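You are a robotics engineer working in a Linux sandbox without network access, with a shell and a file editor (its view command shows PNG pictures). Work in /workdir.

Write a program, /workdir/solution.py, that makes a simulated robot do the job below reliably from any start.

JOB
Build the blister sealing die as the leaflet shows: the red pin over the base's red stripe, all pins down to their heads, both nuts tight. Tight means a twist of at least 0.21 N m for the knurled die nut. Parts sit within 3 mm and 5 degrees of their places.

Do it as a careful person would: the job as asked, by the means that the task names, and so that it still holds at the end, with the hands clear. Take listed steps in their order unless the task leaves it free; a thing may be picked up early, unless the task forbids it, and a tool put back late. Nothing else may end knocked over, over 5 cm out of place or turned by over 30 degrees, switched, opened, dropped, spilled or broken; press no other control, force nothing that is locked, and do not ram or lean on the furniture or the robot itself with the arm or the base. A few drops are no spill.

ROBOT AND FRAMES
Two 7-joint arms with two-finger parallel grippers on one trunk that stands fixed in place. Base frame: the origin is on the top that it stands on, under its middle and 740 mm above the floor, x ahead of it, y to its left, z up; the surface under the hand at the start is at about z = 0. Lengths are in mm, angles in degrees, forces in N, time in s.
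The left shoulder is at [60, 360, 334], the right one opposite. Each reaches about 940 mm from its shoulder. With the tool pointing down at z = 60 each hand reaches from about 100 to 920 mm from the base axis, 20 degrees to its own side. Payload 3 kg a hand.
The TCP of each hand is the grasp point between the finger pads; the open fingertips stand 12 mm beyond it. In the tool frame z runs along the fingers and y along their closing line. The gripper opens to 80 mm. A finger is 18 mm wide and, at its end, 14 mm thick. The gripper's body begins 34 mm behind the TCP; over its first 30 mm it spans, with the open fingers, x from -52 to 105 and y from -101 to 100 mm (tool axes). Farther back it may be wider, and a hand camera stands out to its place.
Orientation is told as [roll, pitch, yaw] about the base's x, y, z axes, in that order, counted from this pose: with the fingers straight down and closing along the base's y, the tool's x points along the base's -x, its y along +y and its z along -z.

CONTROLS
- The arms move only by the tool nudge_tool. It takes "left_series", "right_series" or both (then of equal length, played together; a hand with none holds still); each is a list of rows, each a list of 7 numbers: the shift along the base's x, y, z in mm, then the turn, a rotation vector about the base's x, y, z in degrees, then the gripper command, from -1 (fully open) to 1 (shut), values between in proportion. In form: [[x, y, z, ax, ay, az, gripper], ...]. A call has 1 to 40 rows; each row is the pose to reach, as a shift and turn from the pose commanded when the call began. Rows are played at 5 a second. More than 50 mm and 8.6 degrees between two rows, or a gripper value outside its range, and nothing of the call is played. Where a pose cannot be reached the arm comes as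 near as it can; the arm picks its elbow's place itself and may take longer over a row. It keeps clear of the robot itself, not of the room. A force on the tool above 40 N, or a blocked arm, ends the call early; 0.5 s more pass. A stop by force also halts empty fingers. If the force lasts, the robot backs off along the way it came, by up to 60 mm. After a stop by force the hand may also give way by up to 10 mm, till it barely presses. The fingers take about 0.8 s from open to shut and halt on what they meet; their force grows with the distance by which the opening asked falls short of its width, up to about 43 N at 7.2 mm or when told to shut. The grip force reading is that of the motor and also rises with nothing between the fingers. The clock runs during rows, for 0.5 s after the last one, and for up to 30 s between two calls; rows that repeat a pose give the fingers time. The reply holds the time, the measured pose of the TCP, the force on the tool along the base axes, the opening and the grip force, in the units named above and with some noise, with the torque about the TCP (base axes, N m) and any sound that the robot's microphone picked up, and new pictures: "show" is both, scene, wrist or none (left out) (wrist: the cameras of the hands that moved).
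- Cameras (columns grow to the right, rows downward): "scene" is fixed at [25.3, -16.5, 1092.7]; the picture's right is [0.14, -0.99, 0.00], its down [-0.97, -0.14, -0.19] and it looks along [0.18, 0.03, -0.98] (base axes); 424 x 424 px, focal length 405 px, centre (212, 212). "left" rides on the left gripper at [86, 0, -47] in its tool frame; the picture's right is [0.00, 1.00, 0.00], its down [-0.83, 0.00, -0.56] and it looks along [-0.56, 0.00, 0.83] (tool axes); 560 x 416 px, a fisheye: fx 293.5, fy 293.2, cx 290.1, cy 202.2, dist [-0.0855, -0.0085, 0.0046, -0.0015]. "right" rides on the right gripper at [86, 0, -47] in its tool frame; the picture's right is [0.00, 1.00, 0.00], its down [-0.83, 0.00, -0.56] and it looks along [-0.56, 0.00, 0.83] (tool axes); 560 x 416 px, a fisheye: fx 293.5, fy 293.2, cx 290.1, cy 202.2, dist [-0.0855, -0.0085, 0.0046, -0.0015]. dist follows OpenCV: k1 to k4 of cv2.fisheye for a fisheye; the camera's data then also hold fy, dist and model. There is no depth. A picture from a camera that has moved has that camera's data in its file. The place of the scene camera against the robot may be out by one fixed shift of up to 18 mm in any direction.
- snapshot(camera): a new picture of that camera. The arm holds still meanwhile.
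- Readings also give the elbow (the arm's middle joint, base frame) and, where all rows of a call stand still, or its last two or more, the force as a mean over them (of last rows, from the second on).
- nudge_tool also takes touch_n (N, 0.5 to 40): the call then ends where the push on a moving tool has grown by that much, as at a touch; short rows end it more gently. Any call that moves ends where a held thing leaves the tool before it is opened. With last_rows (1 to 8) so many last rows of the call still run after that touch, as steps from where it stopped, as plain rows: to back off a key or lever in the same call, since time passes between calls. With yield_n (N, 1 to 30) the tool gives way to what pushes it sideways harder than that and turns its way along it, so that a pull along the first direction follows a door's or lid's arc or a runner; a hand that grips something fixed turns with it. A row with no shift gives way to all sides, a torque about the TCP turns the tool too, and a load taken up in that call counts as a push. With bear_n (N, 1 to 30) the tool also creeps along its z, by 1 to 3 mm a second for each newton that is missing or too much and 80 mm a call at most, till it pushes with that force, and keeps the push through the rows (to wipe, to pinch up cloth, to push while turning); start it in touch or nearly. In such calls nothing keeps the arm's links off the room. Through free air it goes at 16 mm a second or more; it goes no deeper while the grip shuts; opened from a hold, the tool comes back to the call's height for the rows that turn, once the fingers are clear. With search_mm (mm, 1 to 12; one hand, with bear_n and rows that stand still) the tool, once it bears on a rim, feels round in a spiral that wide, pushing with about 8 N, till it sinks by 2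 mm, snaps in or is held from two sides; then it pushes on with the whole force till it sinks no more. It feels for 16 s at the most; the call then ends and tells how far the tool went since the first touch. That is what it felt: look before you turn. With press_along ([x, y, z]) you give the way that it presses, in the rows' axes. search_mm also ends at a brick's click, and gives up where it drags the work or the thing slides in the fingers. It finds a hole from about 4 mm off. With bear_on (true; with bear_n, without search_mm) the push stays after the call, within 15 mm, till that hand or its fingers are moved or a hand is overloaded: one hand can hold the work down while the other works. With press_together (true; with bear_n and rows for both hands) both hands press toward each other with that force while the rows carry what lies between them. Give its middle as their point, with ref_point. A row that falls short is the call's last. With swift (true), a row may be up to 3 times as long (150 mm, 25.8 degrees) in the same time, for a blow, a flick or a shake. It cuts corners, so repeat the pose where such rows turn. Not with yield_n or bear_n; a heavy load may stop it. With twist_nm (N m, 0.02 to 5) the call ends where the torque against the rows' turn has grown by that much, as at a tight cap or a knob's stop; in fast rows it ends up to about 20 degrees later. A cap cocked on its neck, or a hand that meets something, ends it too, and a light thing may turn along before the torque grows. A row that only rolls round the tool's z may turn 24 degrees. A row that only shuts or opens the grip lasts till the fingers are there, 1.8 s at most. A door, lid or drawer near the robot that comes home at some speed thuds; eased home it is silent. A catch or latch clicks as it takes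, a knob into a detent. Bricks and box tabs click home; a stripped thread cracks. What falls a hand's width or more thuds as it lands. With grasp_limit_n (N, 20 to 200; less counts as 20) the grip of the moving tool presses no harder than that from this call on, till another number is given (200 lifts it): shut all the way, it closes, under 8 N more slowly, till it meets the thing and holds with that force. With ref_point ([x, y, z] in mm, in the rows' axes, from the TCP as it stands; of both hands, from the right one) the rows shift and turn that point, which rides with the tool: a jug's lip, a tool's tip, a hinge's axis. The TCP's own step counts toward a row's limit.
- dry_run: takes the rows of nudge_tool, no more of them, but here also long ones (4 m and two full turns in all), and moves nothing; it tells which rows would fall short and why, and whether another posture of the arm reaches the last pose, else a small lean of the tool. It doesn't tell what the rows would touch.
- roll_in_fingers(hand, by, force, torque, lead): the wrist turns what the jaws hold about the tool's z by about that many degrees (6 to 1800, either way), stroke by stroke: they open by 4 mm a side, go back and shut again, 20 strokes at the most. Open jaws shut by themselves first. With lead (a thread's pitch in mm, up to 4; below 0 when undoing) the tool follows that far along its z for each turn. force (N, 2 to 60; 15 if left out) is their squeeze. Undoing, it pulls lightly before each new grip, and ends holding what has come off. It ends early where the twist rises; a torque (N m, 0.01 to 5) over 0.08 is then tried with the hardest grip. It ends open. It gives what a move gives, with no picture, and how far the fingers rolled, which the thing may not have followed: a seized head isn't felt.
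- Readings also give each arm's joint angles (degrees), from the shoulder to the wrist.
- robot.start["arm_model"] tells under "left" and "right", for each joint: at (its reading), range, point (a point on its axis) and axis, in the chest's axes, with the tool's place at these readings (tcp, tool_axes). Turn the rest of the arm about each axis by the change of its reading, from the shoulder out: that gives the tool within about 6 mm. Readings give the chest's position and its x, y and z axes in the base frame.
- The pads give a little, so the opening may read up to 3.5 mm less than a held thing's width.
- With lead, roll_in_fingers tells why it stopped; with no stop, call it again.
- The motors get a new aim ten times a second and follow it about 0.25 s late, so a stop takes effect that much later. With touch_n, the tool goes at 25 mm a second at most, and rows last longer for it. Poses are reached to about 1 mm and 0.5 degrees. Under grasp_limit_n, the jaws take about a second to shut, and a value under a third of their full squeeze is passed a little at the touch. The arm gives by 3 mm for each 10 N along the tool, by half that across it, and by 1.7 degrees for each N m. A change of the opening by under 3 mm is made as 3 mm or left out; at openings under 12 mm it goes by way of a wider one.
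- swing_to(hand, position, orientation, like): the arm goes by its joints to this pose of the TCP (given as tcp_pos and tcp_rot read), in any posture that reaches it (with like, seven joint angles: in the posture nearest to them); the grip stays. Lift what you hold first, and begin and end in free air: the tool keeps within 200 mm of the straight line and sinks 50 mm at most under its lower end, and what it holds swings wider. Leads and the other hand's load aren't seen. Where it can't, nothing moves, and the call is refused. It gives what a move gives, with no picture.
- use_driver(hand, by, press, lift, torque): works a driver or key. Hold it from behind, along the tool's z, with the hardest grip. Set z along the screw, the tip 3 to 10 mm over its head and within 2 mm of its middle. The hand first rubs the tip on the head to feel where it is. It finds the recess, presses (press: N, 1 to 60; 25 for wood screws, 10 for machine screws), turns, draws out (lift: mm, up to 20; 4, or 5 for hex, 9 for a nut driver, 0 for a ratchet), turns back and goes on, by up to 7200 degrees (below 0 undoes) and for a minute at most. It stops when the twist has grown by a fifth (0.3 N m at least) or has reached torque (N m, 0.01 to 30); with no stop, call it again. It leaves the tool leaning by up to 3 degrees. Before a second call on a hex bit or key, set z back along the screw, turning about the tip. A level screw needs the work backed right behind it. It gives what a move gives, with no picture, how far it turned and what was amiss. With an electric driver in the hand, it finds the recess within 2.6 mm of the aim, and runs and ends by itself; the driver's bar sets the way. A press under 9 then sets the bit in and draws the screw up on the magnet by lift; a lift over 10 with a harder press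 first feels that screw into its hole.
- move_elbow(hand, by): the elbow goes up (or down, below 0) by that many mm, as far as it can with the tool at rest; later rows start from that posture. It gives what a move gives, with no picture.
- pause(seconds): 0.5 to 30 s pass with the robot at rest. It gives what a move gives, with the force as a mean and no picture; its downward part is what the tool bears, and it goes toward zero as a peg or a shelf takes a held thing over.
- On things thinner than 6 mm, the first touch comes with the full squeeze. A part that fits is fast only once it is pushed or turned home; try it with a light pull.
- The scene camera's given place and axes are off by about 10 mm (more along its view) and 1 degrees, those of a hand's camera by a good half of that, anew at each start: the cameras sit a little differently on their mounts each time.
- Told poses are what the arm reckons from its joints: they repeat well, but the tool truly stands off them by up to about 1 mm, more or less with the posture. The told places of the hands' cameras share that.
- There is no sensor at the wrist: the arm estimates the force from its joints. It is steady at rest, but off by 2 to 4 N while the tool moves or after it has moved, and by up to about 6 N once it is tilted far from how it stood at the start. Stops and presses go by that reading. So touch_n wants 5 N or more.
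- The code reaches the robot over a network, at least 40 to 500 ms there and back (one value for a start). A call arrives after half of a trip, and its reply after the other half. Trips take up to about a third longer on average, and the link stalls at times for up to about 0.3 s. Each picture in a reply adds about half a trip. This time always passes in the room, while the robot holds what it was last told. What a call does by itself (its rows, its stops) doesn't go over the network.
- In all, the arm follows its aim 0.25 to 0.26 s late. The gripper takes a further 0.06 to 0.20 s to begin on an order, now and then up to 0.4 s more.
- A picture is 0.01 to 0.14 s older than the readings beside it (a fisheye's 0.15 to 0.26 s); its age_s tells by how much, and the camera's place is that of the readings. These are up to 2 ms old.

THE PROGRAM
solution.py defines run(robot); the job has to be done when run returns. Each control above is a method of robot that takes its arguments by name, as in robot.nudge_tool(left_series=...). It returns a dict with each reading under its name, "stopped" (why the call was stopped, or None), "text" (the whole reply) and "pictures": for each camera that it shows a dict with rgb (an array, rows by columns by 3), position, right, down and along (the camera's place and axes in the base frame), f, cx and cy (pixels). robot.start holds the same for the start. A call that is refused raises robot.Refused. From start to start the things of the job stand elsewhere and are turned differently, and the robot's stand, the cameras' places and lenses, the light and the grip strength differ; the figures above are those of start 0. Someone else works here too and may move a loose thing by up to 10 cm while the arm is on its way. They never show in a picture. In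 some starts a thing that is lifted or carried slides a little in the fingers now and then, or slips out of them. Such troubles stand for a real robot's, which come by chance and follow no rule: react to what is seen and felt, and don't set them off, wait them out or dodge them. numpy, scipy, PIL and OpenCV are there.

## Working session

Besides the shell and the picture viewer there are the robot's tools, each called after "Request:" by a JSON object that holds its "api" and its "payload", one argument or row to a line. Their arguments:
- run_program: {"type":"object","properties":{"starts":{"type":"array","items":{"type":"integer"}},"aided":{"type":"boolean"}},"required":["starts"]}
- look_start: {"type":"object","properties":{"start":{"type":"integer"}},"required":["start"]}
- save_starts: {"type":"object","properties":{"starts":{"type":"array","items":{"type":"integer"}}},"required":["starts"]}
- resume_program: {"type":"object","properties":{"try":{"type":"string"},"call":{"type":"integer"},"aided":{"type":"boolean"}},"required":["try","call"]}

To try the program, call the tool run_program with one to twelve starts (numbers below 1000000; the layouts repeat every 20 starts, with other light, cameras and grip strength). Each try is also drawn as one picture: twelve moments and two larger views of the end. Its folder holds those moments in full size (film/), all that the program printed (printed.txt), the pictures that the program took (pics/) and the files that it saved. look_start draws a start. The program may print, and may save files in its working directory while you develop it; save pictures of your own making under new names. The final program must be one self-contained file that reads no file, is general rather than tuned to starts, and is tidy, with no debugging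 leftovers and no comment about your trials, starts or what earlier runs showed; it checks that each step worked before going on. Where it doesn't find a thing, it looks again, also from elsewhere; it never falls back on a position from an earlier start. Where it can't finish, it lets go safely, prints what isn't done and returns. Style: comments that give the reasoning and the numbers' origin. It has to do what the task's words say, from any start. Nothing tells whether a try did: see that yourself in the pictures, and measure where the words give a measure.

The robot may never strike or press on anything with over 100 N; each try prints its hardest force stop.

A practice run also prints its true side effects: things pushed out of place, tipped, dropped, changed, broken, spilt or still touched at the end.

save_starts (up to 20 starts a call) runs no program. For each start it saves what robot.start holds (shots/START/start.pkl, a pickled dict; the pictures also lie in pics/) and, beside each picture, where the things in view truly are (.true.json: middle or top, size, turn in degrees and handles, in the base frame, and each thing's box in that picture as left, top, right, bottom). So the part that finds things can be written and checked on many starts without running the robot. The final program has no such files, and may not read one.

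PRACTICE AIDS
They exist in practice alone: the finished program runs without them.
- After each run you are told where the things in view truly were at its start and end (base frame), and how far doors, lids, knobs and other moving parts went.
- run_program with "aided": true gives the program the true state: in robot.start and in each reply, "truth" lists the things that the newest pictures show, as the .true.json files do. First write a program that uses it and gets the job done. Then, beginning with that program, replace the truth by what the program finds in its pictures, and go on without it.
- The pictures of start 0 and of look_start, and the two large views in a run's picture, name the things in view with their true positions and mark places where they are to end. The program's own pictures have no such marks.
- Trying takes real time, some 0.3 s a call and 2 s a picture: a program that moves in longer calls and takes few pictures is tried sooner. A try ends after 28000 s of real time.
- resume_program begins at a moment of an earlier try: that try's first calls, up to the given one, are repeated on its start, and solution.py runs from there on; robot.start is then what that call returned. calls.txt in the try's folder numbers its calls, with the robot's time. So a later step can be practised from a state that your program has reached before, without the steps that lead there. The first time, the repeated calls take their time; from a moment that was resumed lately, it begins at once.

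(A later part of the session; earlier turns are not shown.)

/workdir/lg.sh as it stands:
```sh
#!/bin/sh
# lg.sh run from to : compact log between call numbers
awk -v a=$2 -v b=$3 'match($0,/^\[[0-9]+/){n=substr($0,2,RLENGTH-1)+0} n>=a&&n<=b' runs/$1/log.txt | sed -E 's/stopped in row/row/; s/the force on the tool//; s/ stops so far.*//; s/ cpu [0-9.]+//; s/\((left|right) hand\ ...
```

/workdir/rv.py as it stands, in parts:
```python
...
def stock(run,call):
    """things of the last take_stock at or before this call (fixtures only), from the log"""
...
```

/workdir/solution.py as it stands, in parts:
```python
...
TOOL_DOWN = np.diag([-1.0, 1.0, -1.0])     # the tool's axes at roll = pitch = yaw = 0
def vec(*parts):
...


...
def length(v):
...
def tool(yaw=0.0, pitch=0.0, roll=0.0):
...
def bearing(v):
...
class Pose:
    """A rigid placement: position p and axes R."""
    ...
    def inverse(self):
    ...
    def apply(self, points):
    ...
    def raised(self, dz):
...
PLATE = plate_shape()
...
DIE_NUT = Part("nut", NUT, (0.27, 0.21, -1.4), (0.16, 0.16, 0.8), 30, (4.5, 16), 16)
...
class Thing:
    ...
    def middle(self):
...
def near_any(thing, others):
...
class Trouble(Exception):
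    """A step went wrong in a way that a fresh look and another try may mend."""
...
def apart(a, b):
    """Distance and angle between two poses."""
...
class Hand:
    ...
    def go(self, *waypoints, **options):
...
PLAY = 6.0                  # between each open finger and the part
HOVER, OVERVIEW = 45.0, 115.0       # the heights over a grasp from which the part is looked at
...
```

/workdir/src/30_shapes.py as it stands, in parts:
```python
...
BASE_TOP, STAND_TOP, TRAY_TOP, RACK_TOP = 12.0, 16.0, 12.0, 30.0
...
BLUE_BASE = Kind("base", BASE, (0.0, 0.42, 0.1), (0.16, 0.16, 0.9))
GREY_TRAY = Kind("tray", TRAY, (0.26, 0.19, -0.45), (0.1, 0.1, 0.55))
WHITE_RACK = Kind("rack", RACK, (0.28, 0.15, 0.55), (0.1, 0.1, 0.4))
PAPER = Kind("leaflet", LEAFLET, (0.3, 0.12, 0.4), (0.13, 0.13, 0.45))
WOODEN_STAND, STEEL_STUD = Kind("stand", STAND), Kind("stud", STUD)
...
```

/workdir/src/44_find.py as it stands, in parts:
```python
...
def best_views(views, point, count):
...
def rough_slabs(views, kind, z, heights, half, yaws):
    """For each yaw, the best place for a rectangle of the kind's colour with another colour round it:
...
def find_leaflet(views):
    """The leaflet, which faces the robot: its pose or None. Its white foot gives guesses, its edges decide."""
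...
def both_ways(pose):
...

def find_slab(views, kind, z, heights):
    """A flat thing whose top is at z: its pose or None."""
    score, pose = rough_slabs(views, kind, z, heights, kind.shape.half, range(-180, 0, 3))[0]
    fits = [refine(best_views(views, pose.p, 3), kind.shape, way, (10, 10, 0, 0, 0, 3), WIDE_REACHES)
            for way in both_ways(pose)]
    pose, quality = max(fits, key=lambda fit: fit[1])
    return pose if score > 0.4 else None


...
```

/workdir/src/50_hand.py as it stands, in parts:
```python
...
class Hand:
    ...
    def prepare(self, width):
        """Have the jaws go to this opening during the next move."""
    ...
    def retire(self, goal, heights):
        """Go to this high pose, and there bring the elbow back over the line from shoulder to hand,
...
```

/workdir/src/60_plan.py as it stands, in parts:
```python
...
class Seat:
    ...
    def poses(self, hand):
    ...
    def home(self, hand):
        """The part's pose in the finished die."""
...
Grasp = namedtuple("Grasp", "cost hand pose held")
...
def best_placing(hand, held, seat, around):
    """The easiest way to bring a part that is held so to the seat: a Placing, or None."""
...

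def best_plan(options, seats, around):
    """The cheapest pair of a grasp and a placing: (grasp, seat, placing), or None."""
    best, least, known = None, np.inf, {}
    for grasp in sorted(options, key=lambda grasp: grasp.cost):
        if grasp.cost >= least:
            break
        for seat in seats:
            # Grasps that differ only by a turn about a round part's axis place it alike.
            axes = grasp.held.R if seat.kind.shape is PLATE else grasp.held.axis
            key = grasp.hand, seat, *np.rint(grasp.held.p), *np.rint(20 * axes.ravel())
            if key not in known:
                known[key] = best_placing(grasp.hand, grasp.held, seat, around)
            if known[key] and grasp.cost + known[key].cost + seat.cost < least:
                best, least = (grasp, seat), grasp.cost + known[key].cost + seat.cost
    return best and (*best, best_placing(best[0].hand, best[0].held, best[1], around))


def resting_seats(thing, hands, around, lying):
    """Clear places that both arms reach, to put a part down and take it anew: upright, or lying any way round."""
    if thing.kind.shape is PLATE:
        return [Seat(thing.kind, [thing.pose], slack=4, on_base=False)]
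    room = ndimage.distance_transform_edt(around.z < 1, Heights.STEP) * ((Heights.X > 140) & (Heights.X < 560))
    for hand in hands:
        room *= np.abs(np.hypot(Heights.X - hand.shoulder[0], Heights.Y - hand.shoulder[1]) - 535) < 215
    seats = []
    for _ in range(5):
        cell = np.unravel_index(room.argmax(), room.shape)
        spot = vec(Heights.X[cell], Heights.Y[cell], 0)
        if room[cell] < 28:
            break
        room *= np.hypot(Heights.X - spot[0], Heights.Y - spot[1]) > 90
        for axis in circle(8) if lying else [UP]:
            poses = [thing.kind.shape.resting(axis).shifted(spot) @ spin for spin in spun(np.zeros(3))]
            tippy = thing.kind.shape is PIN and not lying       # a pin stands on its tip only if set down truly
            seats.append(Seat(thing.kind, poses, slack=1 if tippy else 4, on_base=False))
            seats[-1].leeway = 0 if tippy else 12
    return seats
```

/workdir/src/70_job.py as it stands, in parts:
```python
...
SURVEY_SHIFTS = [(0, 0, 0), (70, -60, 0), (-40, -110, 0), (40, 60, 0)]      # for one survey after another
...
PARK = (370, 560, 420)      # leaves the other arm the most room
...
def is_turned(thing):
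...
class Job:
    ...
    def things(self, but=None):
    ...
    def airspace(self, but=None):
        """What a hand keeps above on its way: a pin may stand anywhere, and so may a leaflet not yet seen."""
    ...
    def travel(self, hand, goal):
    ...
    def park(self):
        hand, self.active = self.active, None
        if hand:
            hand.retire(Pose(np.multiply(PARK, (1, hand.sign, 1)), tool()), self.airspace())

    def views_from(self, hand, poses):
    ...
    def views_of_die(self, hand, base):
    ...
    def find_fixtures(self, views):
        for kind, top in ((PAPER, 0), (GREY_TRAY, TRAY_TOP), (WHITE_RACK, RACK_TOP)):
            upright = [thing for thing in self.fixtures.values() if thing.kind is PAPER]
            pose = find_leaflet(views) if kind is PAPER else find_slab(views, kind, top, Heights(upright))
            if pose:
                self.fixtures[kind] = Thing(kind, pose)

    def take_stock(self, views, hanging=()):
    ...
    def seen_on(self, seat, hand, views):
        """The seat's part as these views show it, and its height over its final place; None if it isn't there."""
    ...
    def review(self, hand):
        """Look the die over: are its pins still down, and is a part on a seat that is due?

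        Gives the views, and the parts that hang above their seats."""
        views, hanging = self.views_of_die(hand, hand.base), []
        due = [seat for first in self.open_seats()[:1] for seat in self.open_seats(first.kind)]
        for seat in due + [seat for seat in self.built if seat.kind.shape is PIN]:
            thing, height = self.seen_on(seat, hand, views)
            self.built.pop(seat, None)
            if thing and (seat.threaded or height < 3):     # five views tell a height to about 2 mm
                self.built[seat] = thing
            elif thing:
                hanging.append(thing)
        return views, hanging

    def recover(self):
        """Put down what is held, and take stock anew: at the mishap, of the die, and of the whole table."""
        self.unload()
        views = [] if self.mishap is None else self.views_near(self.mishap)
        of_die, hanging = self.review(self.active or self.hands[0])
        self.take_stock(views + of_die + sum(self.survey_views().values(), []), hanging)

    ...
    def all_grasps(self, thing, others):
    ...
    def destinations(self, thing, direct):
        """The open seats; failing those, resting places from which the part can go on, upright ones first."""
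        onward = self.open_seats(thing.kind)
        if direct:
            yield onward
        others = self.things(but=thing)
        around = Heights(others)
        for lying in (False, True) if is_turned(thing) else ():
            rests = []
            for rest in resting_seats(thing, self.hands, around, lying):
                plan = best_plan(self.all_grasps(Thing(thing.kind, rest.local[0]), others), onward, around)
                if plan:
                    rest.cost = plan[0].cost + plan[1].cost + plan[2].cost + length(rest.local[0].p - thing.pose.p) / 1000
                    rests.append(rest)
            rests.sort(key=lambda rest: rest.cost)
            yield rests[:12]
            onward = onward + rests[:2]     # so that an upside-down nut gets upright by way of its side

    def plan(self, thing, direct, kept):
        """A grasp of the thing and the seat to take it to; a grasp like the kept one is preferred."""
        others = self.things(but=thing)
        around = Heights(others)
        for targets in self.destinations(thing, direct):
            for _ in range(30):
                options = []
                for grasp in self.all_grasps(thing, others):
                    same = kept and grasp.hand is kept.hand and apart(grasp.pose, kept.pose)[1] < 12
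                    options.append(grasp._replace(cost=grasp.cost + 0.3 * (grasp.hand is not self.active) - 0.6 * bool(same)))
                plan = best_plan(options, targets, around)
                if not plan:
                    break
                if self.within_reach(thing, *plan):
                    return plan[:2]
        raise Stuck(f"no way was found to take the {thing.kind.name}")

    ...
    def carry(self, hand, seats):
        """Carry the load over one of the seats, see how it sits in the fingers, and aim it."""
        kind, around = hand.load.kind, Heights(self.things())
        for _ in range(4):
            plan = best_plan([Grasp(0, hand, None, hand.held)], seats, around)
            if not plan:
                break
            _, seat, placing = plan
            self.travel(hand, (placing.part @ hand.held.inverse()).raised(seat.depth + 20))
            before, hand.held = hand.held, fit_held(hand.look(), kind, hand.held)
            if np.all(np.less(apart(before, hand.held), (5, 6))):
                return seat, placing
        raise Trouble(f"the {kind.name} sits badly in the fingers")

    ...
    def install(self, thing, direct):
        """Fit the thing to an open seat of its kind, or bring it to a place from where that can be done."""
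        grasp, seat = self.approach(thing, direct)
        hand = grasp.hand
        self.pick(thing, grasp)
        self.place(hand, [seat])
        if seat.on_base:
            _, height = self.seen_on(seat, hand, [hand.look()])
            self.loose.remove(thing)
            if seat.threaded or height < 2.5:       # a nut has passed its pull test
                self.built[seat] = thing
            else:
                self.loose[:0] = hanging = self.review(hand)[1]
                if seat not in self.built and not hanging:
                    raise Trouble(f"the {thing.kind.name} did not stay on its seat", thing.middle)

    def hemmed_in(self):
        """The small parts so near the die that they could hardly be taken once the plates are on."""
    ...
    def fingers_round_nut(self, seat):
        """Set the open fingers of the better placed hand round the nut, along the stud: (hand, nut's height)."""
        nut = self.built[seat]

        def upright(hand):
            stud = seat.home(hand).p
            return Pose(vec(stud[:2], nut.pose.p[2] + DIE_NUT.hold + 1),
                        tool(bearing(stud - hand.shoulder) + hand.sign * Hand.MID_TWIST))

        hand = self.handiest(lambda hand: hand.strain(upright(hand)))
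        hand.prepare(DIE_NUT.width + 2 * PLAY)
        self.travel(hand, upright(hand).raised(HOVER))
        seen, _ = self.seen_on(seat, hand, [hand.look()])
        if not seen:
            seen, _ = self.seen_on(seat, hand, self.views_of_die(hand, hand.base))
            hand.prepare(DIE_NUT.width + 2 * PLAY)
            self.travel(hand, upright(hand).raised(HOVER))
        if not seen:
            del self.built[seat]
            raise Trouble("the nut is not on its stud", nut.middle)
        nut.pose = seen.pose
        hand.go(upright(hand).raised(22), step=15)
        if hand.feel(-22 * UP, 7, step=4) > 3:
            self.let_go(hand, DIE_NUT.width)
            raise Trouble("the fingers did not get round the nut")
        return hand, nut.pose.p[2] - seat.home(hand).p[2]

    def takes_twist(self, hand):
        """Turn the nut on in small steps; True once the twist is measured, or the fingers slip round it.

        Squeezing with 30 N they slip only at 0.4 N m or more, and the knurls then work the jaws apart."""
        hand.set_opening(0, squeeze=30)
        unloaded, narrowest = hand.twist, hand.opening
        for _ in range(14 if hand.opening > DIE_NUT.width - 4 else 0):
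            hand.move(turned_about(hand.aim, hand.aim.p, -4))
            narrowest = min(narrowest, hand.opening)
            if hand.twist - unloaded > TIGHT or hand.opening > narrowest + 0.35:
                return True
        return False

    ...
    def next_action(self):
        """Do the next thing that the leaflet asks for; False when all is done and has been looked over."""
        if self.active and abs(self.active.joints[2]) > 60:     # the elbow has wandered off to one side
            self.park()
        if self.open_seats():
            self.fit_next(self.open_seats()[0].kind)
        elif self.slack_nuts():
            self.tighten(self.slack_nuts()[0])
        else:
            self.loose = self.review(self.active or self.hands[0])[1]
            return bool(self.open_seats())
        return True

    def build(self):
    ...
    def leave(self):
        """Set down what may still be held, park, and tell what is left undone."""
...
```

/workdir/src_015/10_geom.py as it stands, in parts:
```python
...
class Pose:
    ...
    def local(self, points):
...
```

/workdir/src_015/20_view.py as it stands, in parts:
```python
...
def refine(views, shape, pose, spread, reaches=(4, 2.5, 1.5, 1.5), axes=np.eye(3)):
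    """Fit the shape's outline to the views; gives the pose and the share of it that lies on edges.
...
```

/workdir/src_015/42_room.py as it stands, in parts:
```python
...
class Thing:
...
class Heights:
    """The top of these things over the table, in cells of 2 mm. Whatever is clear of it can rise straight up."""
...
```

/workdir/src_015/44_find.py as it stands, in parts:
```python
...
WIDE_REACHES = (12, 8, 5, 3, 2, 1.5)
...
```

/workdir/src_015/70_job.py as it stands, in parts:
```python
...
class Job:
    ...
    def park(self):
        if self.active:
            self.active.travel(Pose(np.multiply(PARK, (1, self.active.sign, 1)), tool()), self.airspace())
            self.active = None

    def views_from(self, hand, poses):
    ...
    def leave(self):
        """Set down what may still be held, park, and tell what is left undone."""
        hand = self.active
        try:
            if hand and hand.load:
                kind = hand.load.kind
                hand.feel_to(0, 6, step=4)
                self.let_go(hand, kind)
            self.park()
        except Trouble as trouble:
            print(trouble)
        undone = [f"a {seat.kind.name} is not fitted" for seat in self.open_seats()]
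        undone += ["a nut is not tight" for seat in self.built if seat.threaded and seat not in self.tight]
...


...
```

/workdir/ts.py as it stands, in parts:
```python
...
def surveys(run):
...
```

```bash
cd /workdir && python3 - <<'EOF'
p='/workdir/src/70_job.py'; s=open(p).read()
def rep(a,b):
    global s
    assert s.count(a)==1,(s.count(a),a); s=s.replace(a,b)
rep('''        hand, self.active = self.active, None
        if hand:
            hand.retire(Pose(np.multiply(PARK, (1, hand.sign, 1)), tool()), self.airspace())
''','''        if self.active:
            self.active.retire(Pose(np.multiply(PARK, (1, self.active.sign, 1)), tool()), self.airspace())
            self.active = None
''')
rep('''                hanging.append(thing)
        return views, hanging
''','''                hanging.append(thing)
        self.loose = hanging + [thing for thing in self.loose if not near_any(thing, [*hanging, *self.built.values()])]
        return views, hanging
''')
rep('''            else:
                self.loose[:0] = hanging = self.review(hand)[1]
                if seat not in self.built and not hanging:
                    raise Trouble(f"the {thing.kind.name} did not stay on its seat", thing.middle)
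''','''                return
            _, hanging = self.review(hand)
            if seat not in self.built and not hanging:
                raise Trouble(f"the {thing.kind.name} did not stay on its seat", thing.middle)
''')
rep('''            self.loose = self.review(self.active or self.hands[0])[1]
''','''            self.review(self.active or self.hands[0])
''')
rep('''        hand.prepare(DIE_NUT.width + 2 * PLAY)
        self.travel(hand, upright(hand).raised(HOVER))
        seen, _ = self.seen_on(seat, hand, [hand.look()])
        if not seen:
            seen, _ = self.seen_on(seat, hand, self.views_of_die(hand, hand.base))
            hand.prepare(DIE_NUT.width + 2 * PLAY)
            self.travel(hand, upright(hand).raised(HOVER))
        if not seen:
            del self.built[seat]
            raise Trouble("the nut is not on its stud", nut.middle)
        nut.pose = seen.pose
        hand.go(upright(hand).raised(22), step=15)
''','''        self.travel(hand, upright(hand).raised(HOVER))
        seen = self.seen_on(seat, hand, [hand.look()])[0] or self.seen_on(seat, hand, self.views_of_die(hand, hand.base))[0]
        if not seen:
            del self.built[seat]
            raise Trouble("the nut is not on its stud", nut.middle)
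        nut.pose = seen.pose
        hand.prepare(DIE_NUT.width + 2 * PLAY)
        self.travel(hand, upright(hand).raised(22))
''')
rep('''        for _ in range(14 if hand.opening > DIE_NUT.width - 4 else 0):
''','''        if narrowest < DIE_NUT.width - 4:
            return False
        for _ in range(14):
''')
open(p,'w').write(s)
EOF
cat > devtools.py <<'EOF'


# ======================= dev logging =======================
import pickle, builtins, time, traceback, resource, random
LOG=open("log.txt","w"); META=open("views.pkl","wb")
np.set_printoptions(suppress=True,linewidth=220,precision=1)
class D: calls=0; t=0.0; truth=[]; job=None; fuse=None; drops=0; rng=None; dry=0
def log(*a): builtins.print(f"[{D.calls} {D.t:.0f}s]",*a,file=LOG,flush=True)
def print(*a): log('PRINT',*a); builtins.print(f"[{D.calls}]",*[str(x)[:110] for x in a])
def ps(p):
    if p is None: return 'None'
    return f"{p.p} tilt {p.tilt:.1f}"+(f" az {bearing(p.axis):.0f}" if p.tilt>3 else '')+f" yaw {bearing(p.R[:,0]):.1f}"
def tp(p):
    r=Rotation.from_matrix(p.R@TOOL_DOWN).as_euler('xyz',degrees=True); return f"{p.p} rpy {r}"
def tru(kind,near):
    n={'brass pin':'brass','red pin':'red stop'}.get(kind.name,kind.name.split()[0])
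    c=[t for t in D.truth if n in t['name']]
    if not c: return 'truth -'
    t=min(c,key=lambda t:length(vec(t['centre'])-near))
    c=vec(t['centre']); 
    if kind.shape is PLATE: c[2]-=kind.band[0]/-2*-1
    return f"truth {c} tilt {t.get('tilt')} yaw {t['yaw']} ERR {near-c}"
class Spy:
    def __init__(s,r): s.r=r; s.start=r.start; s.Refused=r.Refused
    def __getattr__(s,n):
        f=getattr(s.r,n)
        def g(**k):
            h=k.get('hand') or ('left' if 'left_series' in k else 'right'); hand=D.job and D.job.active
            if n=='nudge_tool' and D.fuse is not None and hand and hand.load:
                rows=k[h+'_series']; cut=int(D.fuse/0.2); D.fuse-=0.2*len(rows)+0.5
                if 'touch_n' in k or 'bear_n' in k: D.fuse=None
                elif cut<len(rows)+1:
                    cut=max(min(cut,len(rows)),0); rows=(rows+[rows[-1]]*4)[:cut+3]
                    rows=[r[:6]+[1-(hand.opening+9)/40 if i>=cut else r[6]] for i,r in enumerate(rows)]
                    f(**{h+'_series':rows},show='none'); D.calls+=1; D.fuse=None; D.drops+=1
                    log('FORCED DROP',hand.load.kind.name); k={h+'_series':[[0,0,0,0,0,0,1]],'show':'none'}
            r=f(**k); D.calls+=1; D.t=r.get('time',D.t)
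            if n=='snapshot': D.truth=r.get('truth',[])
            if n=='dry_run':
                if 'every row' not in r['text']: log('  dry',r['text'][:170])
            elif n not in('pause','snapshot'):
                o={a:b for a,b in k.items() if a not in('show','left_series','right_series','hand','like','position','orientation')}
                x=' | '.join(l for l in r['text'].split('\n') if not l.startswith(('left_','right_','chest','time','stopped','truth')) and 'joints allow' not in l)[:200]
                log('    ',n[:5],h[0],len(k.get(h+'_series',[])),o or '',vec(r[h+'_tcp_pos']),vec(r[h+'_tcp_rot']),'F',vec(r[h+'_wrist_force']),'Tz',r[h+'_ft_torque'][2],'w',r[h+'_grip_width'],'q',','.join(str(round(q)) for q in r[h+'_joint angles']),('STOP '+r['stopped'][:95]) if r['stopped'] else '',x)
            return r
        return g
_look=Hand.look
def look(h):
    v=_look(h); v.call=D.calls
    pickle.dump(dict(call=D.calls,hand=h.side,p=h.pose.p,R=h.pose.R,width=h.opening,mount=h.mount_error,truth=D.truth,who=[f.name for f in traceback.extract_stack()[-7:-1]],
        load=h.load and (h.load.kind.name,h.held.p,h.held.R)),META); META.flush()
    return v
Hand.look=look
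def after(owner,name,show):
    f=getattr(owner,name) if owner else globals()[name]
    def g(*a,**k):
        t=time.process_time(); r=f(*a,**k); s=show(r,*a)
        if s: log(name,s,f'cpu {time.process_time()-t:.1f}')
        return r
    setattr(owner,name,g) if owner else globals().__setitem__(name,g)
def mid(k,p): return p.apply(k.shape.middle)
after(None,'calibrate',lambda r,*a:f"mount {r[0]} base {ps(r[1])} q {r[2]:.2f} from {a[1].p}")
after(None,'find_plate',lambda r,v,k,h:f"{k.name} {ps(r)} {r and tru(k,mid(k,r))}")
after(None,'fit_plate',lambda r,v,k,g:len(v)==2 and f"{k.name} {r[0]:.2f} {ps(r[1])} {tru(k,mid(k,r[1]))}")
after(None,'fit_turned',lambda r,v,k,f,c,rad,*a:rad<15 and f"{k.name} {r[0]:.2f} {ps(r[1])} {tru(k,mid(k,r[1]))}")
after(None,'find_turned',lambda r,p,k,*a:f"{k.name} "+' '.join(f"{s:.2f}@{t.middle.round().astype(int)}/{t.pose.tilt:.0f}" for s,t in r[:6]))
after(None,'fit_held',lambda r,v,k,h:f"{k.name} change {r.p-h.p} {apart(r,h)[1]:.1f}deg; world {ps(v.tool@r)} {tru(k,mid(k,v.tool@r))}")
after(None,'fit_seated',lambda r,v,k,s,d:f"{k.name} n={len(v)} {r[0]:.2f} off {r[1].p-s.p} tilt {r[1].tilt:.1f} {tru(k,mid(k,r[1]))}")
after(Job,'take_stock',lambda r,j,*a:'\n      '+'\n      '.join(f"{t.kind.name} {ps(t.pose)}" for t in [*j.fixtures.values(),*j.loose])+'\n     ')
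after(Job,'within_reach',lambda r,j,t,g,s,p:r and f"PLAN {t.kind.name} at {ps(t.pose)} -> {g.hand.side} cost {g.cost:.1f}+{p.cost:.1f} grasp {tp(g.pose)} place {tp(p.part@g.held.inverse())} short {p.short:.1f} {'' if s.on_base else 'REST'}")
after(Job,'lower',lambda r,j,h,s,p:f"{s.kind.name} ok={r} over seat {(h.pose@h.held).p-p.part.p}")
after(Job,'takes_twist',lambda r,*a:f"{r}")
NAMED={n:v for n,v in globals().items() if isinstance(v,(Kind,Slab,Turned))}
class Dump(pickle.Pickler):
    def persistent_id(s,o):
        if isinstance(o,Spy): return 'robot'
        if isinstance(o,itertools.cycle): return 'cycle'
        if isinstance(o,(Kind,Slab,Turned)): return next(n for n,v in NAMED.items() if v is o)
        if isinstance(o,type) and o in (Pose,Thing,Seat,Hand,Job): return 'class '+o.__name__
def load_job(path,robot):
    class Load(pickle.Unpickler):
        def persistent_load(s,n): return robot if n=='robot' else itertools.cycle(SURVEY_SHIFTS) if n=='cycle' else globals()[n.split()[-1]]
    return Load(open(path,'rb')).load()
def dumping(name):
    f=getattr(Job,name)
    def g(j,*a,**k):
        D.job=j
        with open(f"state_{name}_{D.calls}.pkl",'wb') as o: Dump(o).dump(j)
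        log('STATE',name); return f(j,*a,**k)
    setattr(Job,name,g)
dumping('recover'); dumping('next_action')
_pick=Job.pick
def pick(j,thing,grasp):
    D.fuse=D.rng.uniform(0.6,5.5) if D.rng.random()<DROP_P.get(thing.kind.name,DROP_P.get('all',0)) and D.drops<MAX_DROPS else None
    return _pick(j,thing,grasp)
Job.pick=pick
if not TIGHTEN: Job.tighten=lambda j,seat:j.tight.add(seat)
SETBACKS=DEV_SETBACKS
_run=run
def run(robot):
    D.rng=random.Random(SEED+int(sum(robot.start['left_tcp_pos'])*10))
    try:
        if not RESUME: return _run(Spy(robot))
        D.job=job=load_job(f"/workdir/runs/{RESUME[0]}/state_{RESUME[1]}_{RESUME[2]}.pkl",Spy(robot))
        try:
            if RESUME[1]=='recover': job.recover()
            job.build()
        except Trouble as t: print(t)
        job.leave()
    except Exception: log(traceback.format_exc()); raise
    finally: log('END cpu',round(time.process_time()),'MB',resource.getrusage(resource.RUSAGE_SELF).ru_maxrss//1000)
EOF
cat > devconf.py <<'EOF'

DROP_P={}; MAX_DROPS=8; TIGHTEN=True; DEV_SETBACKS=10; SEED=0; RESUME=None
EOF
cat > mk.sh <<'EOF'
#!/bin/sh
cd /workdir; cat src/*.py devconf.py devtools.py > solution.py; python -m pyflakes solution.py 2>/dev/null | head; python -c "import ast;ast.parse(open('/workdir/solution.py').read())"; cat devconf.py
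EOF
sed -i 's/s\/ q7 \[-0-9\]+ ez \[0-9\]+\/\//s\/ q [-0-9,]+\/\//' lg.sh; ./mk.sh; cat lg.sh | tail -1 | cut -c100-330; cat tplan.py; head -5 runs/015_start2/calls.txt
```

```text
DROP_P={}; MAX_DROPS=8; TIGHTEN=True; DEV_SETBACKS=10; SEED=0; RESUME=None
| sed -E 's/stopped in row/row/; s/the force on the tool//; s/ stops so far.*//; s/ cpu [0-9.]+//; s/\((left|right) hand\)://; s/changed by as much.*/touch/; s/ Tz [-0-9.]+//; s/ q [-0-9,]+//; s/nudge //; s/ [0-9]+s\]/]/; s/ +/ /g;
# offline planner test on all layouts, with a fake robot that only says yes to dry runs
from dev import *
import json
class Fake:
    class Refused(Exception): pass
    def __init__(s,st): s.start=st
def layout(n):
    T={}
    for f in glob.glob(f'/workdir/shots/{n}/**/*.true.json',recursive=True):
        d=json.load(open(f)); d=d if isinstance(d,list) else d.get('things',d)
        for t in d: T[(t['name'],round(t['centre'][0]),round(t['centre'][1]))]=t
    return list(T.values())
def tp(p):
    r=Rotation.from_matrix(p.R@TOOL_DOWN).as_euler('xyz',degrees=True); return f"{p.p.round()} {r[1:].round()}"
def make(n):
    j=Job(Fake(pickle.load(open(f'/workdir/shots/{n}/start.pkl','rb')))); T=layout(n); j.surveys=1
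    j.within_reach=lambda *a:True
    for t in T:
        c=vec(t['centre']); nm=t['name']; R=turn(UP,t['yaw'])
        if 'cavity' in nm:
            B=Pose([c[0]+20,c[1]-335,12],turn(UP,-90)); j.fixtures[BLUE_BASE]=Thing(BLUE_BASE,B)
            for h in j.hands: h.base=B
        if 'cavity' in nm or 'gasket' in nm:
            j.loose.append(Thing(CAVITY_PLATE if 'cav' in nm else GASKET,Pose(vec(c[:2],t['foot_top_z'][1]),R))); j.stands.append(Thing(WOODEN_STAND,Pose(vec(c[:2],16),R)))
        elif 'leaflet' in nm: j.fixtures[PAPER]=Thing(PAPER,Pose(vec(c[:2],0),R)@Pose([0,-100,0]))
        elif 'tray' in nm: j.fixtures[GREY_TRAY]=Thing(GREY_TRAY,Pose(vec(c[:2],12),R))
        else:
            k=BRASS_PIN if 'brass' in nm else RED_PIN if 'red' in nm else DIE_NUT if 'nut' in nm else DIE_SPACER
            ax=turn([1,0,0] if t['tilt']>60 else [0,-1,0],t['tilt'])@UP
            j.loose.append(Thing(k,k.shape.resting(ax).shifted(vec(c[:2],4 if k in(DIE_NUT,DIE_SPACER) else 0))))
    die=j.fixtures[BLUE_BASE].pose
    j.loose.sort(key=lambda thing: (thing.pose.tilt < 20, length(np.maximum(np.abs(die.local(thing.middle)[:2]) - BASE.half, 0))))
    return j
def simulate(j,verbose=True):
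    n=0
    while j.open_seats() and n<20:
        n+=1; seats=j.open_seats(j.open_seats()[0].kind); th=next((t for t in j.loose if t.kind is seats[0].kind),None)
        if th is None: j.built[seats[0]]=Thing(seats[0].kind,seats[0].poses(j.hands[0])[0]); continue
        t0=time.time(); hem=seats[0].kind is CAVITY_PLATE and j.hemmed_in()
        if hem: th=hem; seats=j.open_seats(th.kind); print('   hemmed',th.pose.p)
        try: g,s,p=j.plan(th,seats,not hem)
        except Trouble as e: print('   FAIL',e,th.pose.p); j.loose.remove(th); continue
        j.active=g.hand
        if verbose or g.cost+p.cost>1.5 or not s.on_base: print(f"   {th.kind.name[:6]:6} {g.hand.side[0]} {g.cost:.1f}+{p.cost:.1f} {tp(g.pose)} -> {tp(p.part@g.held.inverse())} short {p.short:.0f} {'' if s.on_base else 'REST'} {time.time()-t0:.1f}s")
        th.pose=p.part
        if s.on_base: j.loose.remove(th); j.built[s]=th
if __name__=='__main__':
    for n in map(int,sys.argv[2:]): print(n); simulate(make(n),sys.argv[1]=='v')
1 1.3 s nudge_tool
2 2.6 s nudge_tool
3 7.0 s nudge_tool
4 9.7 s nudge_tool
5 10.9 s pause
```

```bash
cd /workdir && python3 - <<'EOF'
s=open('tplan.py').read()
s=s.replace("j.surveys=1\n","\n").replace("j.stands.append(Thing(WOODEN_STAND,Pose(vec(c[:2],16),R)))","j.stands[nm]=Thing(WOODEN_STAND,Pose(vec(c[:2],16),R))")
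s=s.replace("j.within_reach=lambda *a:True","\n    def wr(t,*plan): j.last=plan; return True\n    j.within_reach=wr")
s=s.replace("if hem: th=hem;","if hem: th=hem[0];").replace("try: g,s,p=j.plan(th,seats,not hem)","try: j.plan(th,not hem,None); g,s,p=j.last")
s=s.replace("seats[0].poses(j.hands[0])[0]); continue","seats[0].home(j.hands[0])); continue")
open('tplan.py','w').write(s)
EOF
export OMP_NUM_THREADS=1 OPENBLAS_NUM_THREADS=1
(timeout 550 python3 tplan.py q 0 1 2 3 4 5 6 7 8 9 > /tmp/o1 2>&1 &  timeout 550 python3 tplan.py q 10 11 12 13 14 15 16 17 18 19 > /tmp/o2 2>&1; wait); cat /tmp/o1 /tmp/o2 | cut -c1-150
```

```text
0
1
2
   brass  l 0.1+0.4 [413. 256.  14.] [  0. -90.] -> [390. 304.  13.] [   0. -135.] short 0 REST 64.8s
   brass  r 4.0+2.7 [390. 304.  17.] [  40. -135.] -> [300.   0.  63.] [-50. 120.] short 7  1.1s
3
4
5
6
   brass  l 1.5+0.6 [560. 143.  34.] [-30. -75.] -> [344. -40.  70.] [ -30. -105.] short 0  0.7s
7
8
   gasket l 1.6+0.3 [ 268. -465.   27.] [-20. -90.] -> [ 288. -130.   61.] [-20. -90.] short 0  0.2s
   nut    r 0.2+0.0 [ 387. -426.   20.] [ 0. 45.] -> [376. 114.  16.] [  0. 105.] short 0 REST 6.5s
9
10
   gasket l 1.6+0.3 [ 268. -465.   27.] [-20. -90.] -> [ 288. -130.   61.] [-20. -90.] short 0  0.4s
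   nut    r 0.6+0.1 [ 352. -468.   20.] [ 10. -45.] -> [366. 120.  16.] [ 10. 150.] short 0 REST 5.7s
11
   gasket r 1.2+0.4 [ 318. -465.   27.] [-15.  90.] -> [ 338. -130.   61.] [-15.  90.] short 0  0.2s
   brass  l 1.4+0.6 [582. 127.  34.] [-30. -60.] -> [ 344. -170.   70.] [ -30. -105.] short 0  0.5s
   nut    r 0.8+0.0 [ 401. -473.   20.] [  0. -30.] -> [440. 172.  16.] [ 0. 90.] short 0 REST 5.6s
12
   hemmed [323.83 -58.     1.2 ]
   brass  l 0.2+0.5 [308. -58.  28.] [  10. -180.] -> [ 385. -101.   31.] [-27. -75.] short 0 REST 3.3s
   gasket l 1.6+0.3 [ 268. -465.   27.] [-20. -90.] -> [ 288. -130.   61.] [-20. -90.] short 0  0.2s
13
   gasket l 1.6+0.3 [ 268. -465.   27.] [-20. -90.] -> [ 288. -130.   61.] [-20. -90.] short 0  0.4s
   nut    r 0.4+0.0 [ 351. -490.   20.] [ 0. 30.] -> [364. 120.  16.] [  0. 105.] short 0 REST 7.4s
14
   gasket r 1.2+0.4 [ 318. -465.   27.] [-15.  90.] -> [ 338. -130.   61.] [-15.  90.] short 0  0.4s
   nut    r 0.7+0.0 [ 434. -487.   20.] [ 0. 30.] -> [459. 168.  16.] [  0. 105.] short 0 REST 6.7s
15
   gasket l 1.6+0.3 [ 268. -465.   27.] [-20. -90.] -> [ 288. -130.   61.] [-20. -90.] short 0  0.3s
   nut    r 0.7+0.0 [ 389. -499.   20.] [ 0. 30.] -> [367.  84.  16.] [  0. 105.] short 0 REST 7.1s
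16
17
   brass  l 2.3+0.0 [231.  94.  34.] [0. 0.] -> [345. -16.  70.] [   0. -105.] short 0  0.8s
18
   gasket r 1.2+0.4 [ 318. -465.   27.] [-15.  90.] -> [ 338. -130.   61.] [-15.  90.] short 0  0.4s
   nut    r 0.1+0.0 [ 420. -474.   20.] [  0. -30.] -> [418.  80.  16.] [ 0. 90.] short 0 REST 7.9s
19
   brass  l 2.1+0.0 [ 231. -196.   34.] [0. 0.] -> [ 345. -116.   70.] [   0. -105.] short 0  0.7s
   nut    r 0.3+1.6 [ 406. -417.   20.] [10. 45.] -> [ 300. -198.   79.] [ 10. 105.] short 0  2.0s
```

```bash
cd /workdir && cat > tslab.py <<'EOF'
from rv import *
import ts
for run in sys.argv[1:]:
    for n,(c,S) in enumerate(ts.surveys(run)):
        if n>2: break
        F={t.kind:t for t in stock(run,0)}; H=Heights([F[PAPER]] if PAPER in F else []); line=f"{run[4:]}@{c}"
        for kind,z in ((GREY_TRAY,TRAY_TOP),(WHITE_RACK,RACK_TOP),(BLUE_BASE,BASE_TOP)):
            if kind is BLUE_BASE and n: continue
            score,pose=rough_slabs(S,kind,z,H,kind.shape.half,range(-180,0,3))[0]
            pose,q=max([refine(best_views(S,pose.p,3),kind.shape,w,(10,10,0,0,0,3),WIDE_REACHES) for w in both_ways(pose)],key=lambda f:f[1])
            line+=f" | {kind.name} {score:.2f} q{q:.2f} d{length(pose.p-F[kind].pose.p) if kind in F else -1:.0f}"
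        print(line,flush=True)
EOF
export OMP_NUM_THREADS=1 OPENBLAS_NUM_THREADS=1
python3 tslab.py 015_start{1,2,3,5,6,8} > /tmp/o3 2>&1 & python3 tslab.py 015_start{9,11,12,16,17,19} > /tmp/o4 2>&1; wait; cat /tmp/o3 /tmp/o4
```

```text
start1@56 | tray 0.76 q0.73 d0 | rack 0.87 q0.92 d0 | base 0.85 q0.85 d0
start2@57 | tray 0.76 q0.62 d0 | rack 0.90 q0.78 d0 | base 0.84 q0.81 d0
start2@185 | tray 0.70 q0.80 d1 | rack 0.84 q0.73 d1
start2@243 | tray 0.72 q0.66 d1 | rack 0.88 q0.83 d2
start3@57 | tray 0.81 q0.82 d0 | rack 0.87 q0.81 d0 | base 0.86 q0.83 d1
start3@91 | tray 0.81 q0.69 d3 | rack 0.91 q0.90 d1
start5@57 | tray 0.81 q0.84 d0 | rack 0.87 q0.92 d0 | base 0.85 q0.94 d0
start6@56 | tray 0.80 q0.77 d0 | rack 0.80 q0.95 d0 | base 0.86 q0.94 d0
start8@57 | tray 0.78 q0.54 d0 | rack 0.87 q0.99 d0 | base 0.86 q0.79 d0
start8@113 | tray 0.78 q0.63 d1 | rack 0.83 q0.93 d1
start8@313 | tray 0.76 q0.77 d2 | rack 0.83 q0.90 d0
start9@56 | tray 0.81 q0.61 d0 | rack 0.82 q0.91 d0 | base 0.87 q0.91 d1
start11@56 | tray 0.82 q0.71 d0 | rack 0.85 q0.81 d0 | base 0.86 q0.69 d1
start11@202 | tray 0.82 q0.75 d3 | rack 0.84 q0.90 d1
start11@300 | tray 0.79 q0.82 d1 | rack 0.85 q0.86 d1
start12@56 | tray 0.80 q0.71 d0 | rack 0.85 q0.78 d0 | base 0.86 q0.89 d0
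start12@166 | tray 0.70 q0.58 d2 | rack 0.84 q0.63 d1
start12@236 | tray 0.71 q0.74 d2 | rack 0.84 q0.73 d1
start16@57 | tray 0.82 q0.77 d1 | rack 0.88 q0.91 d1 | base 0.85 q0.88 d1
start16@193 | tray 0.79 q0.81 d1 | rack 0.82 q0.91 d1
start16@244 | tray 0.78 q0.67 d0 | rack 0.87 q0.89 d1
start17@57 | tray 0.80 q0.79 d2 | rack 0.88 q0.89 d0 | base 0.86 q0.86 d0
start19@58 | tray 0.79 q0.75 d0 | rack 0.67 q0.32 d2 | base 0.85 q0.87 d1
start19@120 | tray 0.74 q0.86 d3 | rack 0.58 q0.39 d6
start19@141 | tray 0.73 q0.69 d3 | rack 0.58 q0.47 d278
```

```bash
cd /workdir && python3 - <<'EOF'
def edit(p,*pairs):
    s=open(p).read()
    for a,b in pairs:
        assert s.count(a)==1,(s.count(a),a); s=s.replace(a,b)
    open(p,'w').write(s)
edit('src/44_find.py',
('''def find_slab(views, kind, z, heights):
    """A flat thing whose top is at z: its pose or None."""''','''def find_slab(views, kind, z, heights, least_quality=0.25):
    """A flat thing whose top is at z: its pose or None. In full view its edges fit with 0.55 or more."""'''),
("    return pose if score > 0.4 else None","    return pose if score > 0.4 and quality > least_quality else None"))
edit('src/70_job.py',
('''        for kind, top in ((PAPER, 0), (GREY_TRAY, TRAY_TOP), (WHITE_RACK, RACK_TOP)):
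            upright = [thing for thing in self.fixtures.values() if thing.kind is PAPER]
            pose = find_leaflet(views) if kind is PAPER else find_slab(views, kind, top, Heights(upright))
            if pose:
                self.fixtures[kind] = Thing(kind, pose)
''','''        """Leaflet, tray and rack; only a clear find replaces an earlier one."""
        pose = find_leaflet(views)
        if pose:
            self.fixtures[PAPER] = Thing(PAPER, pose)
        leaflet = Heights([thing for thing in self.things() if thing.kind is PAPER])
        for kind, top in ((GREY_TRAY, TRAY_TOP), (WHITE_RACK, RACK_TOP)):
            pose = find_slab(views, kind, top, leaflet, 0.55 if kind in self.fixtures else 0.25)
            if pose:
                self.fixtures[kind] = Thing(kind, pose)
'''),
('''        around = Heights(others)
        for lying in (False, True) if is_turned(thing) else ():
''','''        placer = Placer(others)
        for lying in (False, True) if is_turned(thing) else ():
'''),
('''            for rest in resting_seats(thing, self.hands, around, lying):
                plan = best_plan(self.all_grasps(Thing(thing.kind, rest.local[0]), others), onward, around)
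''','''            for rest in resting_seats(thing, self.hands, placer.around, lying):
                plan = placer.best_plan(self.all_grasps(Thing(thing.kind, rest.local[0]), others), onward)
'''),
('''        others = self.things(but=thing)
        around = Heights(others)
        for targets in''','''        others = self.things(but=thing)
        for targets in'''),
("plan = best_plan(options, targets, around)","plan = Placer(others).best_plan(options, targets)"),
("        kind, around = hand.load.kind, Heights(self.things())\n","        kind = hand.load.kind\n"),
("plan = best_plan([Grasp(0, hand, None, hand.held)], seats, around)","plan = Placer(self.things()).best_plan([Grasp(0, hand, None, hand.held)], seats)"),
)
s=open('src/60_plan.py').read()
a=s.index('def best_plan('); b=s.index('def resting_seats')
s=s[:a]+'''class Placer:
    """Pairs grasps with placings among these things, and remembers the placings that it has worked out."""

    def __init__(self, things):
        self.around, self.known = Heights(things), {}

    def cost(self, grasp, seat):
        # Grasps that differ only by a turn about a round part's axis place it alike.
        axes = grasp.held.R if seat.kind.shape is PLATE else grasp.held.axis
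        key = grasp.hand, seat, *np.rint(grasp.held.p), *np.rint(20 * axes.ravel())
        if key not in self.known:
            placing = best_placing(grasp.hand, grasp.held, seat, self.around)
            self.known[key] = placing.cost if placing else np.inf
        return grasp.cost + self.known[key] + seat.cost

    def best_plan(self, options, seats):
        """The cheapest pair of a grasp and a placing: (grasp, seat, placing), or None."""
        best, least = None, np.inf
        for grasp, seat in sorted(itertools.product(options, seats), key=lambda pair: pair[0].cost + pair[1].cost):
            if grasp.cost + seat.cost >= least:
                break
            if self.cost(grasp, seat) < least:
                placing = best_placing(grasp.hand, grasp.held, seat, self.around)
                if placing:
                    best, least = (grasp, seat, placing), self.cost(grasp, seat)
        return best


'''+s[b:]
open('src/60_plan.py','w').write(s)
EOF
export OMP_NUM_THREADS=1 OPENBLAS_NUM_THREADS=1
python3 -m cProfile -s cumtime tplan.py q 2 2>&1 | head -40 | cut -c1-140
```

```text
2
   brass  l 0.1+0.4 [413. 256.  14.] [  0. -90.] -> [390. 304.  13.] [   0. -135.] short 0 REST 25.8s
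   brass  r 4.0+2.7 [390. 304.  17.] [  40. -135.] -> [300.   0.  63.] [-50. 120.] short 7  1.6s
         28575341 function calls (28558720 primitive calls) in 35.854 seconds

   Ordered by: cumulative time

   ncalls  tottime  percall  cumtime  percall filename:lineno(function)
    414/1    0.004    0.000   35.859   35.859 {built-in method builtins.exec}
        1    0.000    0.000   35.859   35.859 tplan.py:1(<module>)
        1    0.004    0.004   35.339   35.339 tplan.py:36(simulate)
       10    0.006    0.001   35.332    3.533 70_job.py:247(plan)
       57    0.040    0.001   21.874    0.384 70_job.py:226(all_grasps)
      114    0.514    0.005   21.834    0.192 60_plan.py:101(grasps)
       22    0.005    0.000   21.684    0.986 70_job.py:229(destinations)
       57    0.021    0.000   12.887    0.226 60_plan.py:176(best_plan)
     3593    0.161    0.000   12.669    0.004 60_plan.py:139(best_placing)
    16150    0.163    0.000   11.828    0.001 60_plan.py:167(cost)
    45042    0.459    0.000    6.651    0.000 60_plan.py:48(grasp_poses)
   186272    0.931    0.000    5.538    0.000 10_geom.py:29(angle)
   505894    1.626    0.000    4.853    0.000 10_geom.py:11(unit)
    94063    1.422    0.000    4.739    0.000 numeric.py:1556(cross)
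    86140    0.296    0.000    4.528    0.000 60_plan.py:128(eased)
     1672    0.189    0.000    4.280    0.003 42_room.py:48(gaps)
     3240    0.693    0.000    4.101    0.001 42_room.py:41(under)
    51508    0.383    0.000    3.806    0.000 50_hand.py:189(strain)
   340503    0.460    0.000    3.529    0.000 10_geom.py:7(vec)
      478    0.066    0.000    3.508    0.007 50_hand.py:3(finger_points)
   554031    1.925    0.000    3.315    0.000 _linalg.py:2623(norm)
     4314    0.410    0.000    3.284    0.001 30_shapes.py:4(rectangle)
      237    0.161    0.001    3.127    0.013 42_room.py:28(__init__)
   282189    0.806    0.000    2.993    0.000 numeric.py:1482(moveaxis)
    86149    0.057    0.000    2.579    0.000 10_geom.py:82(tilt)
   340503    0.843    0.000    2.555    0.000 shape_base.py:295(hstack)
    51748    0.683    0.000    2.331    0.000 50_hand.py:182(polar)
    13983    0.063    0.000    2.307    0.000 10_geom.py:33(shortest_turn)
    10594    1.662    0.000    2.271    0.000 42_room.py:37(cells)
   293600    0.372    0.000    2.233    0.000 fromnumeric.py:2241(clip)
   293604    0.254    0.000    1.861    0.000 fromnumeric.py:51(_wrapfunc)
   564378    1.162    0.000    1.831    0.000 numeric.py:1420(normalize_axis_tuple)
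```

```bash
cd /workdir && ./mk.sh
```

```text
DROP_P={}; MAX_DROPS=8; TIGHTEN=True; DEV_SETBACKS=10; SEED=0; RESUME=None
```

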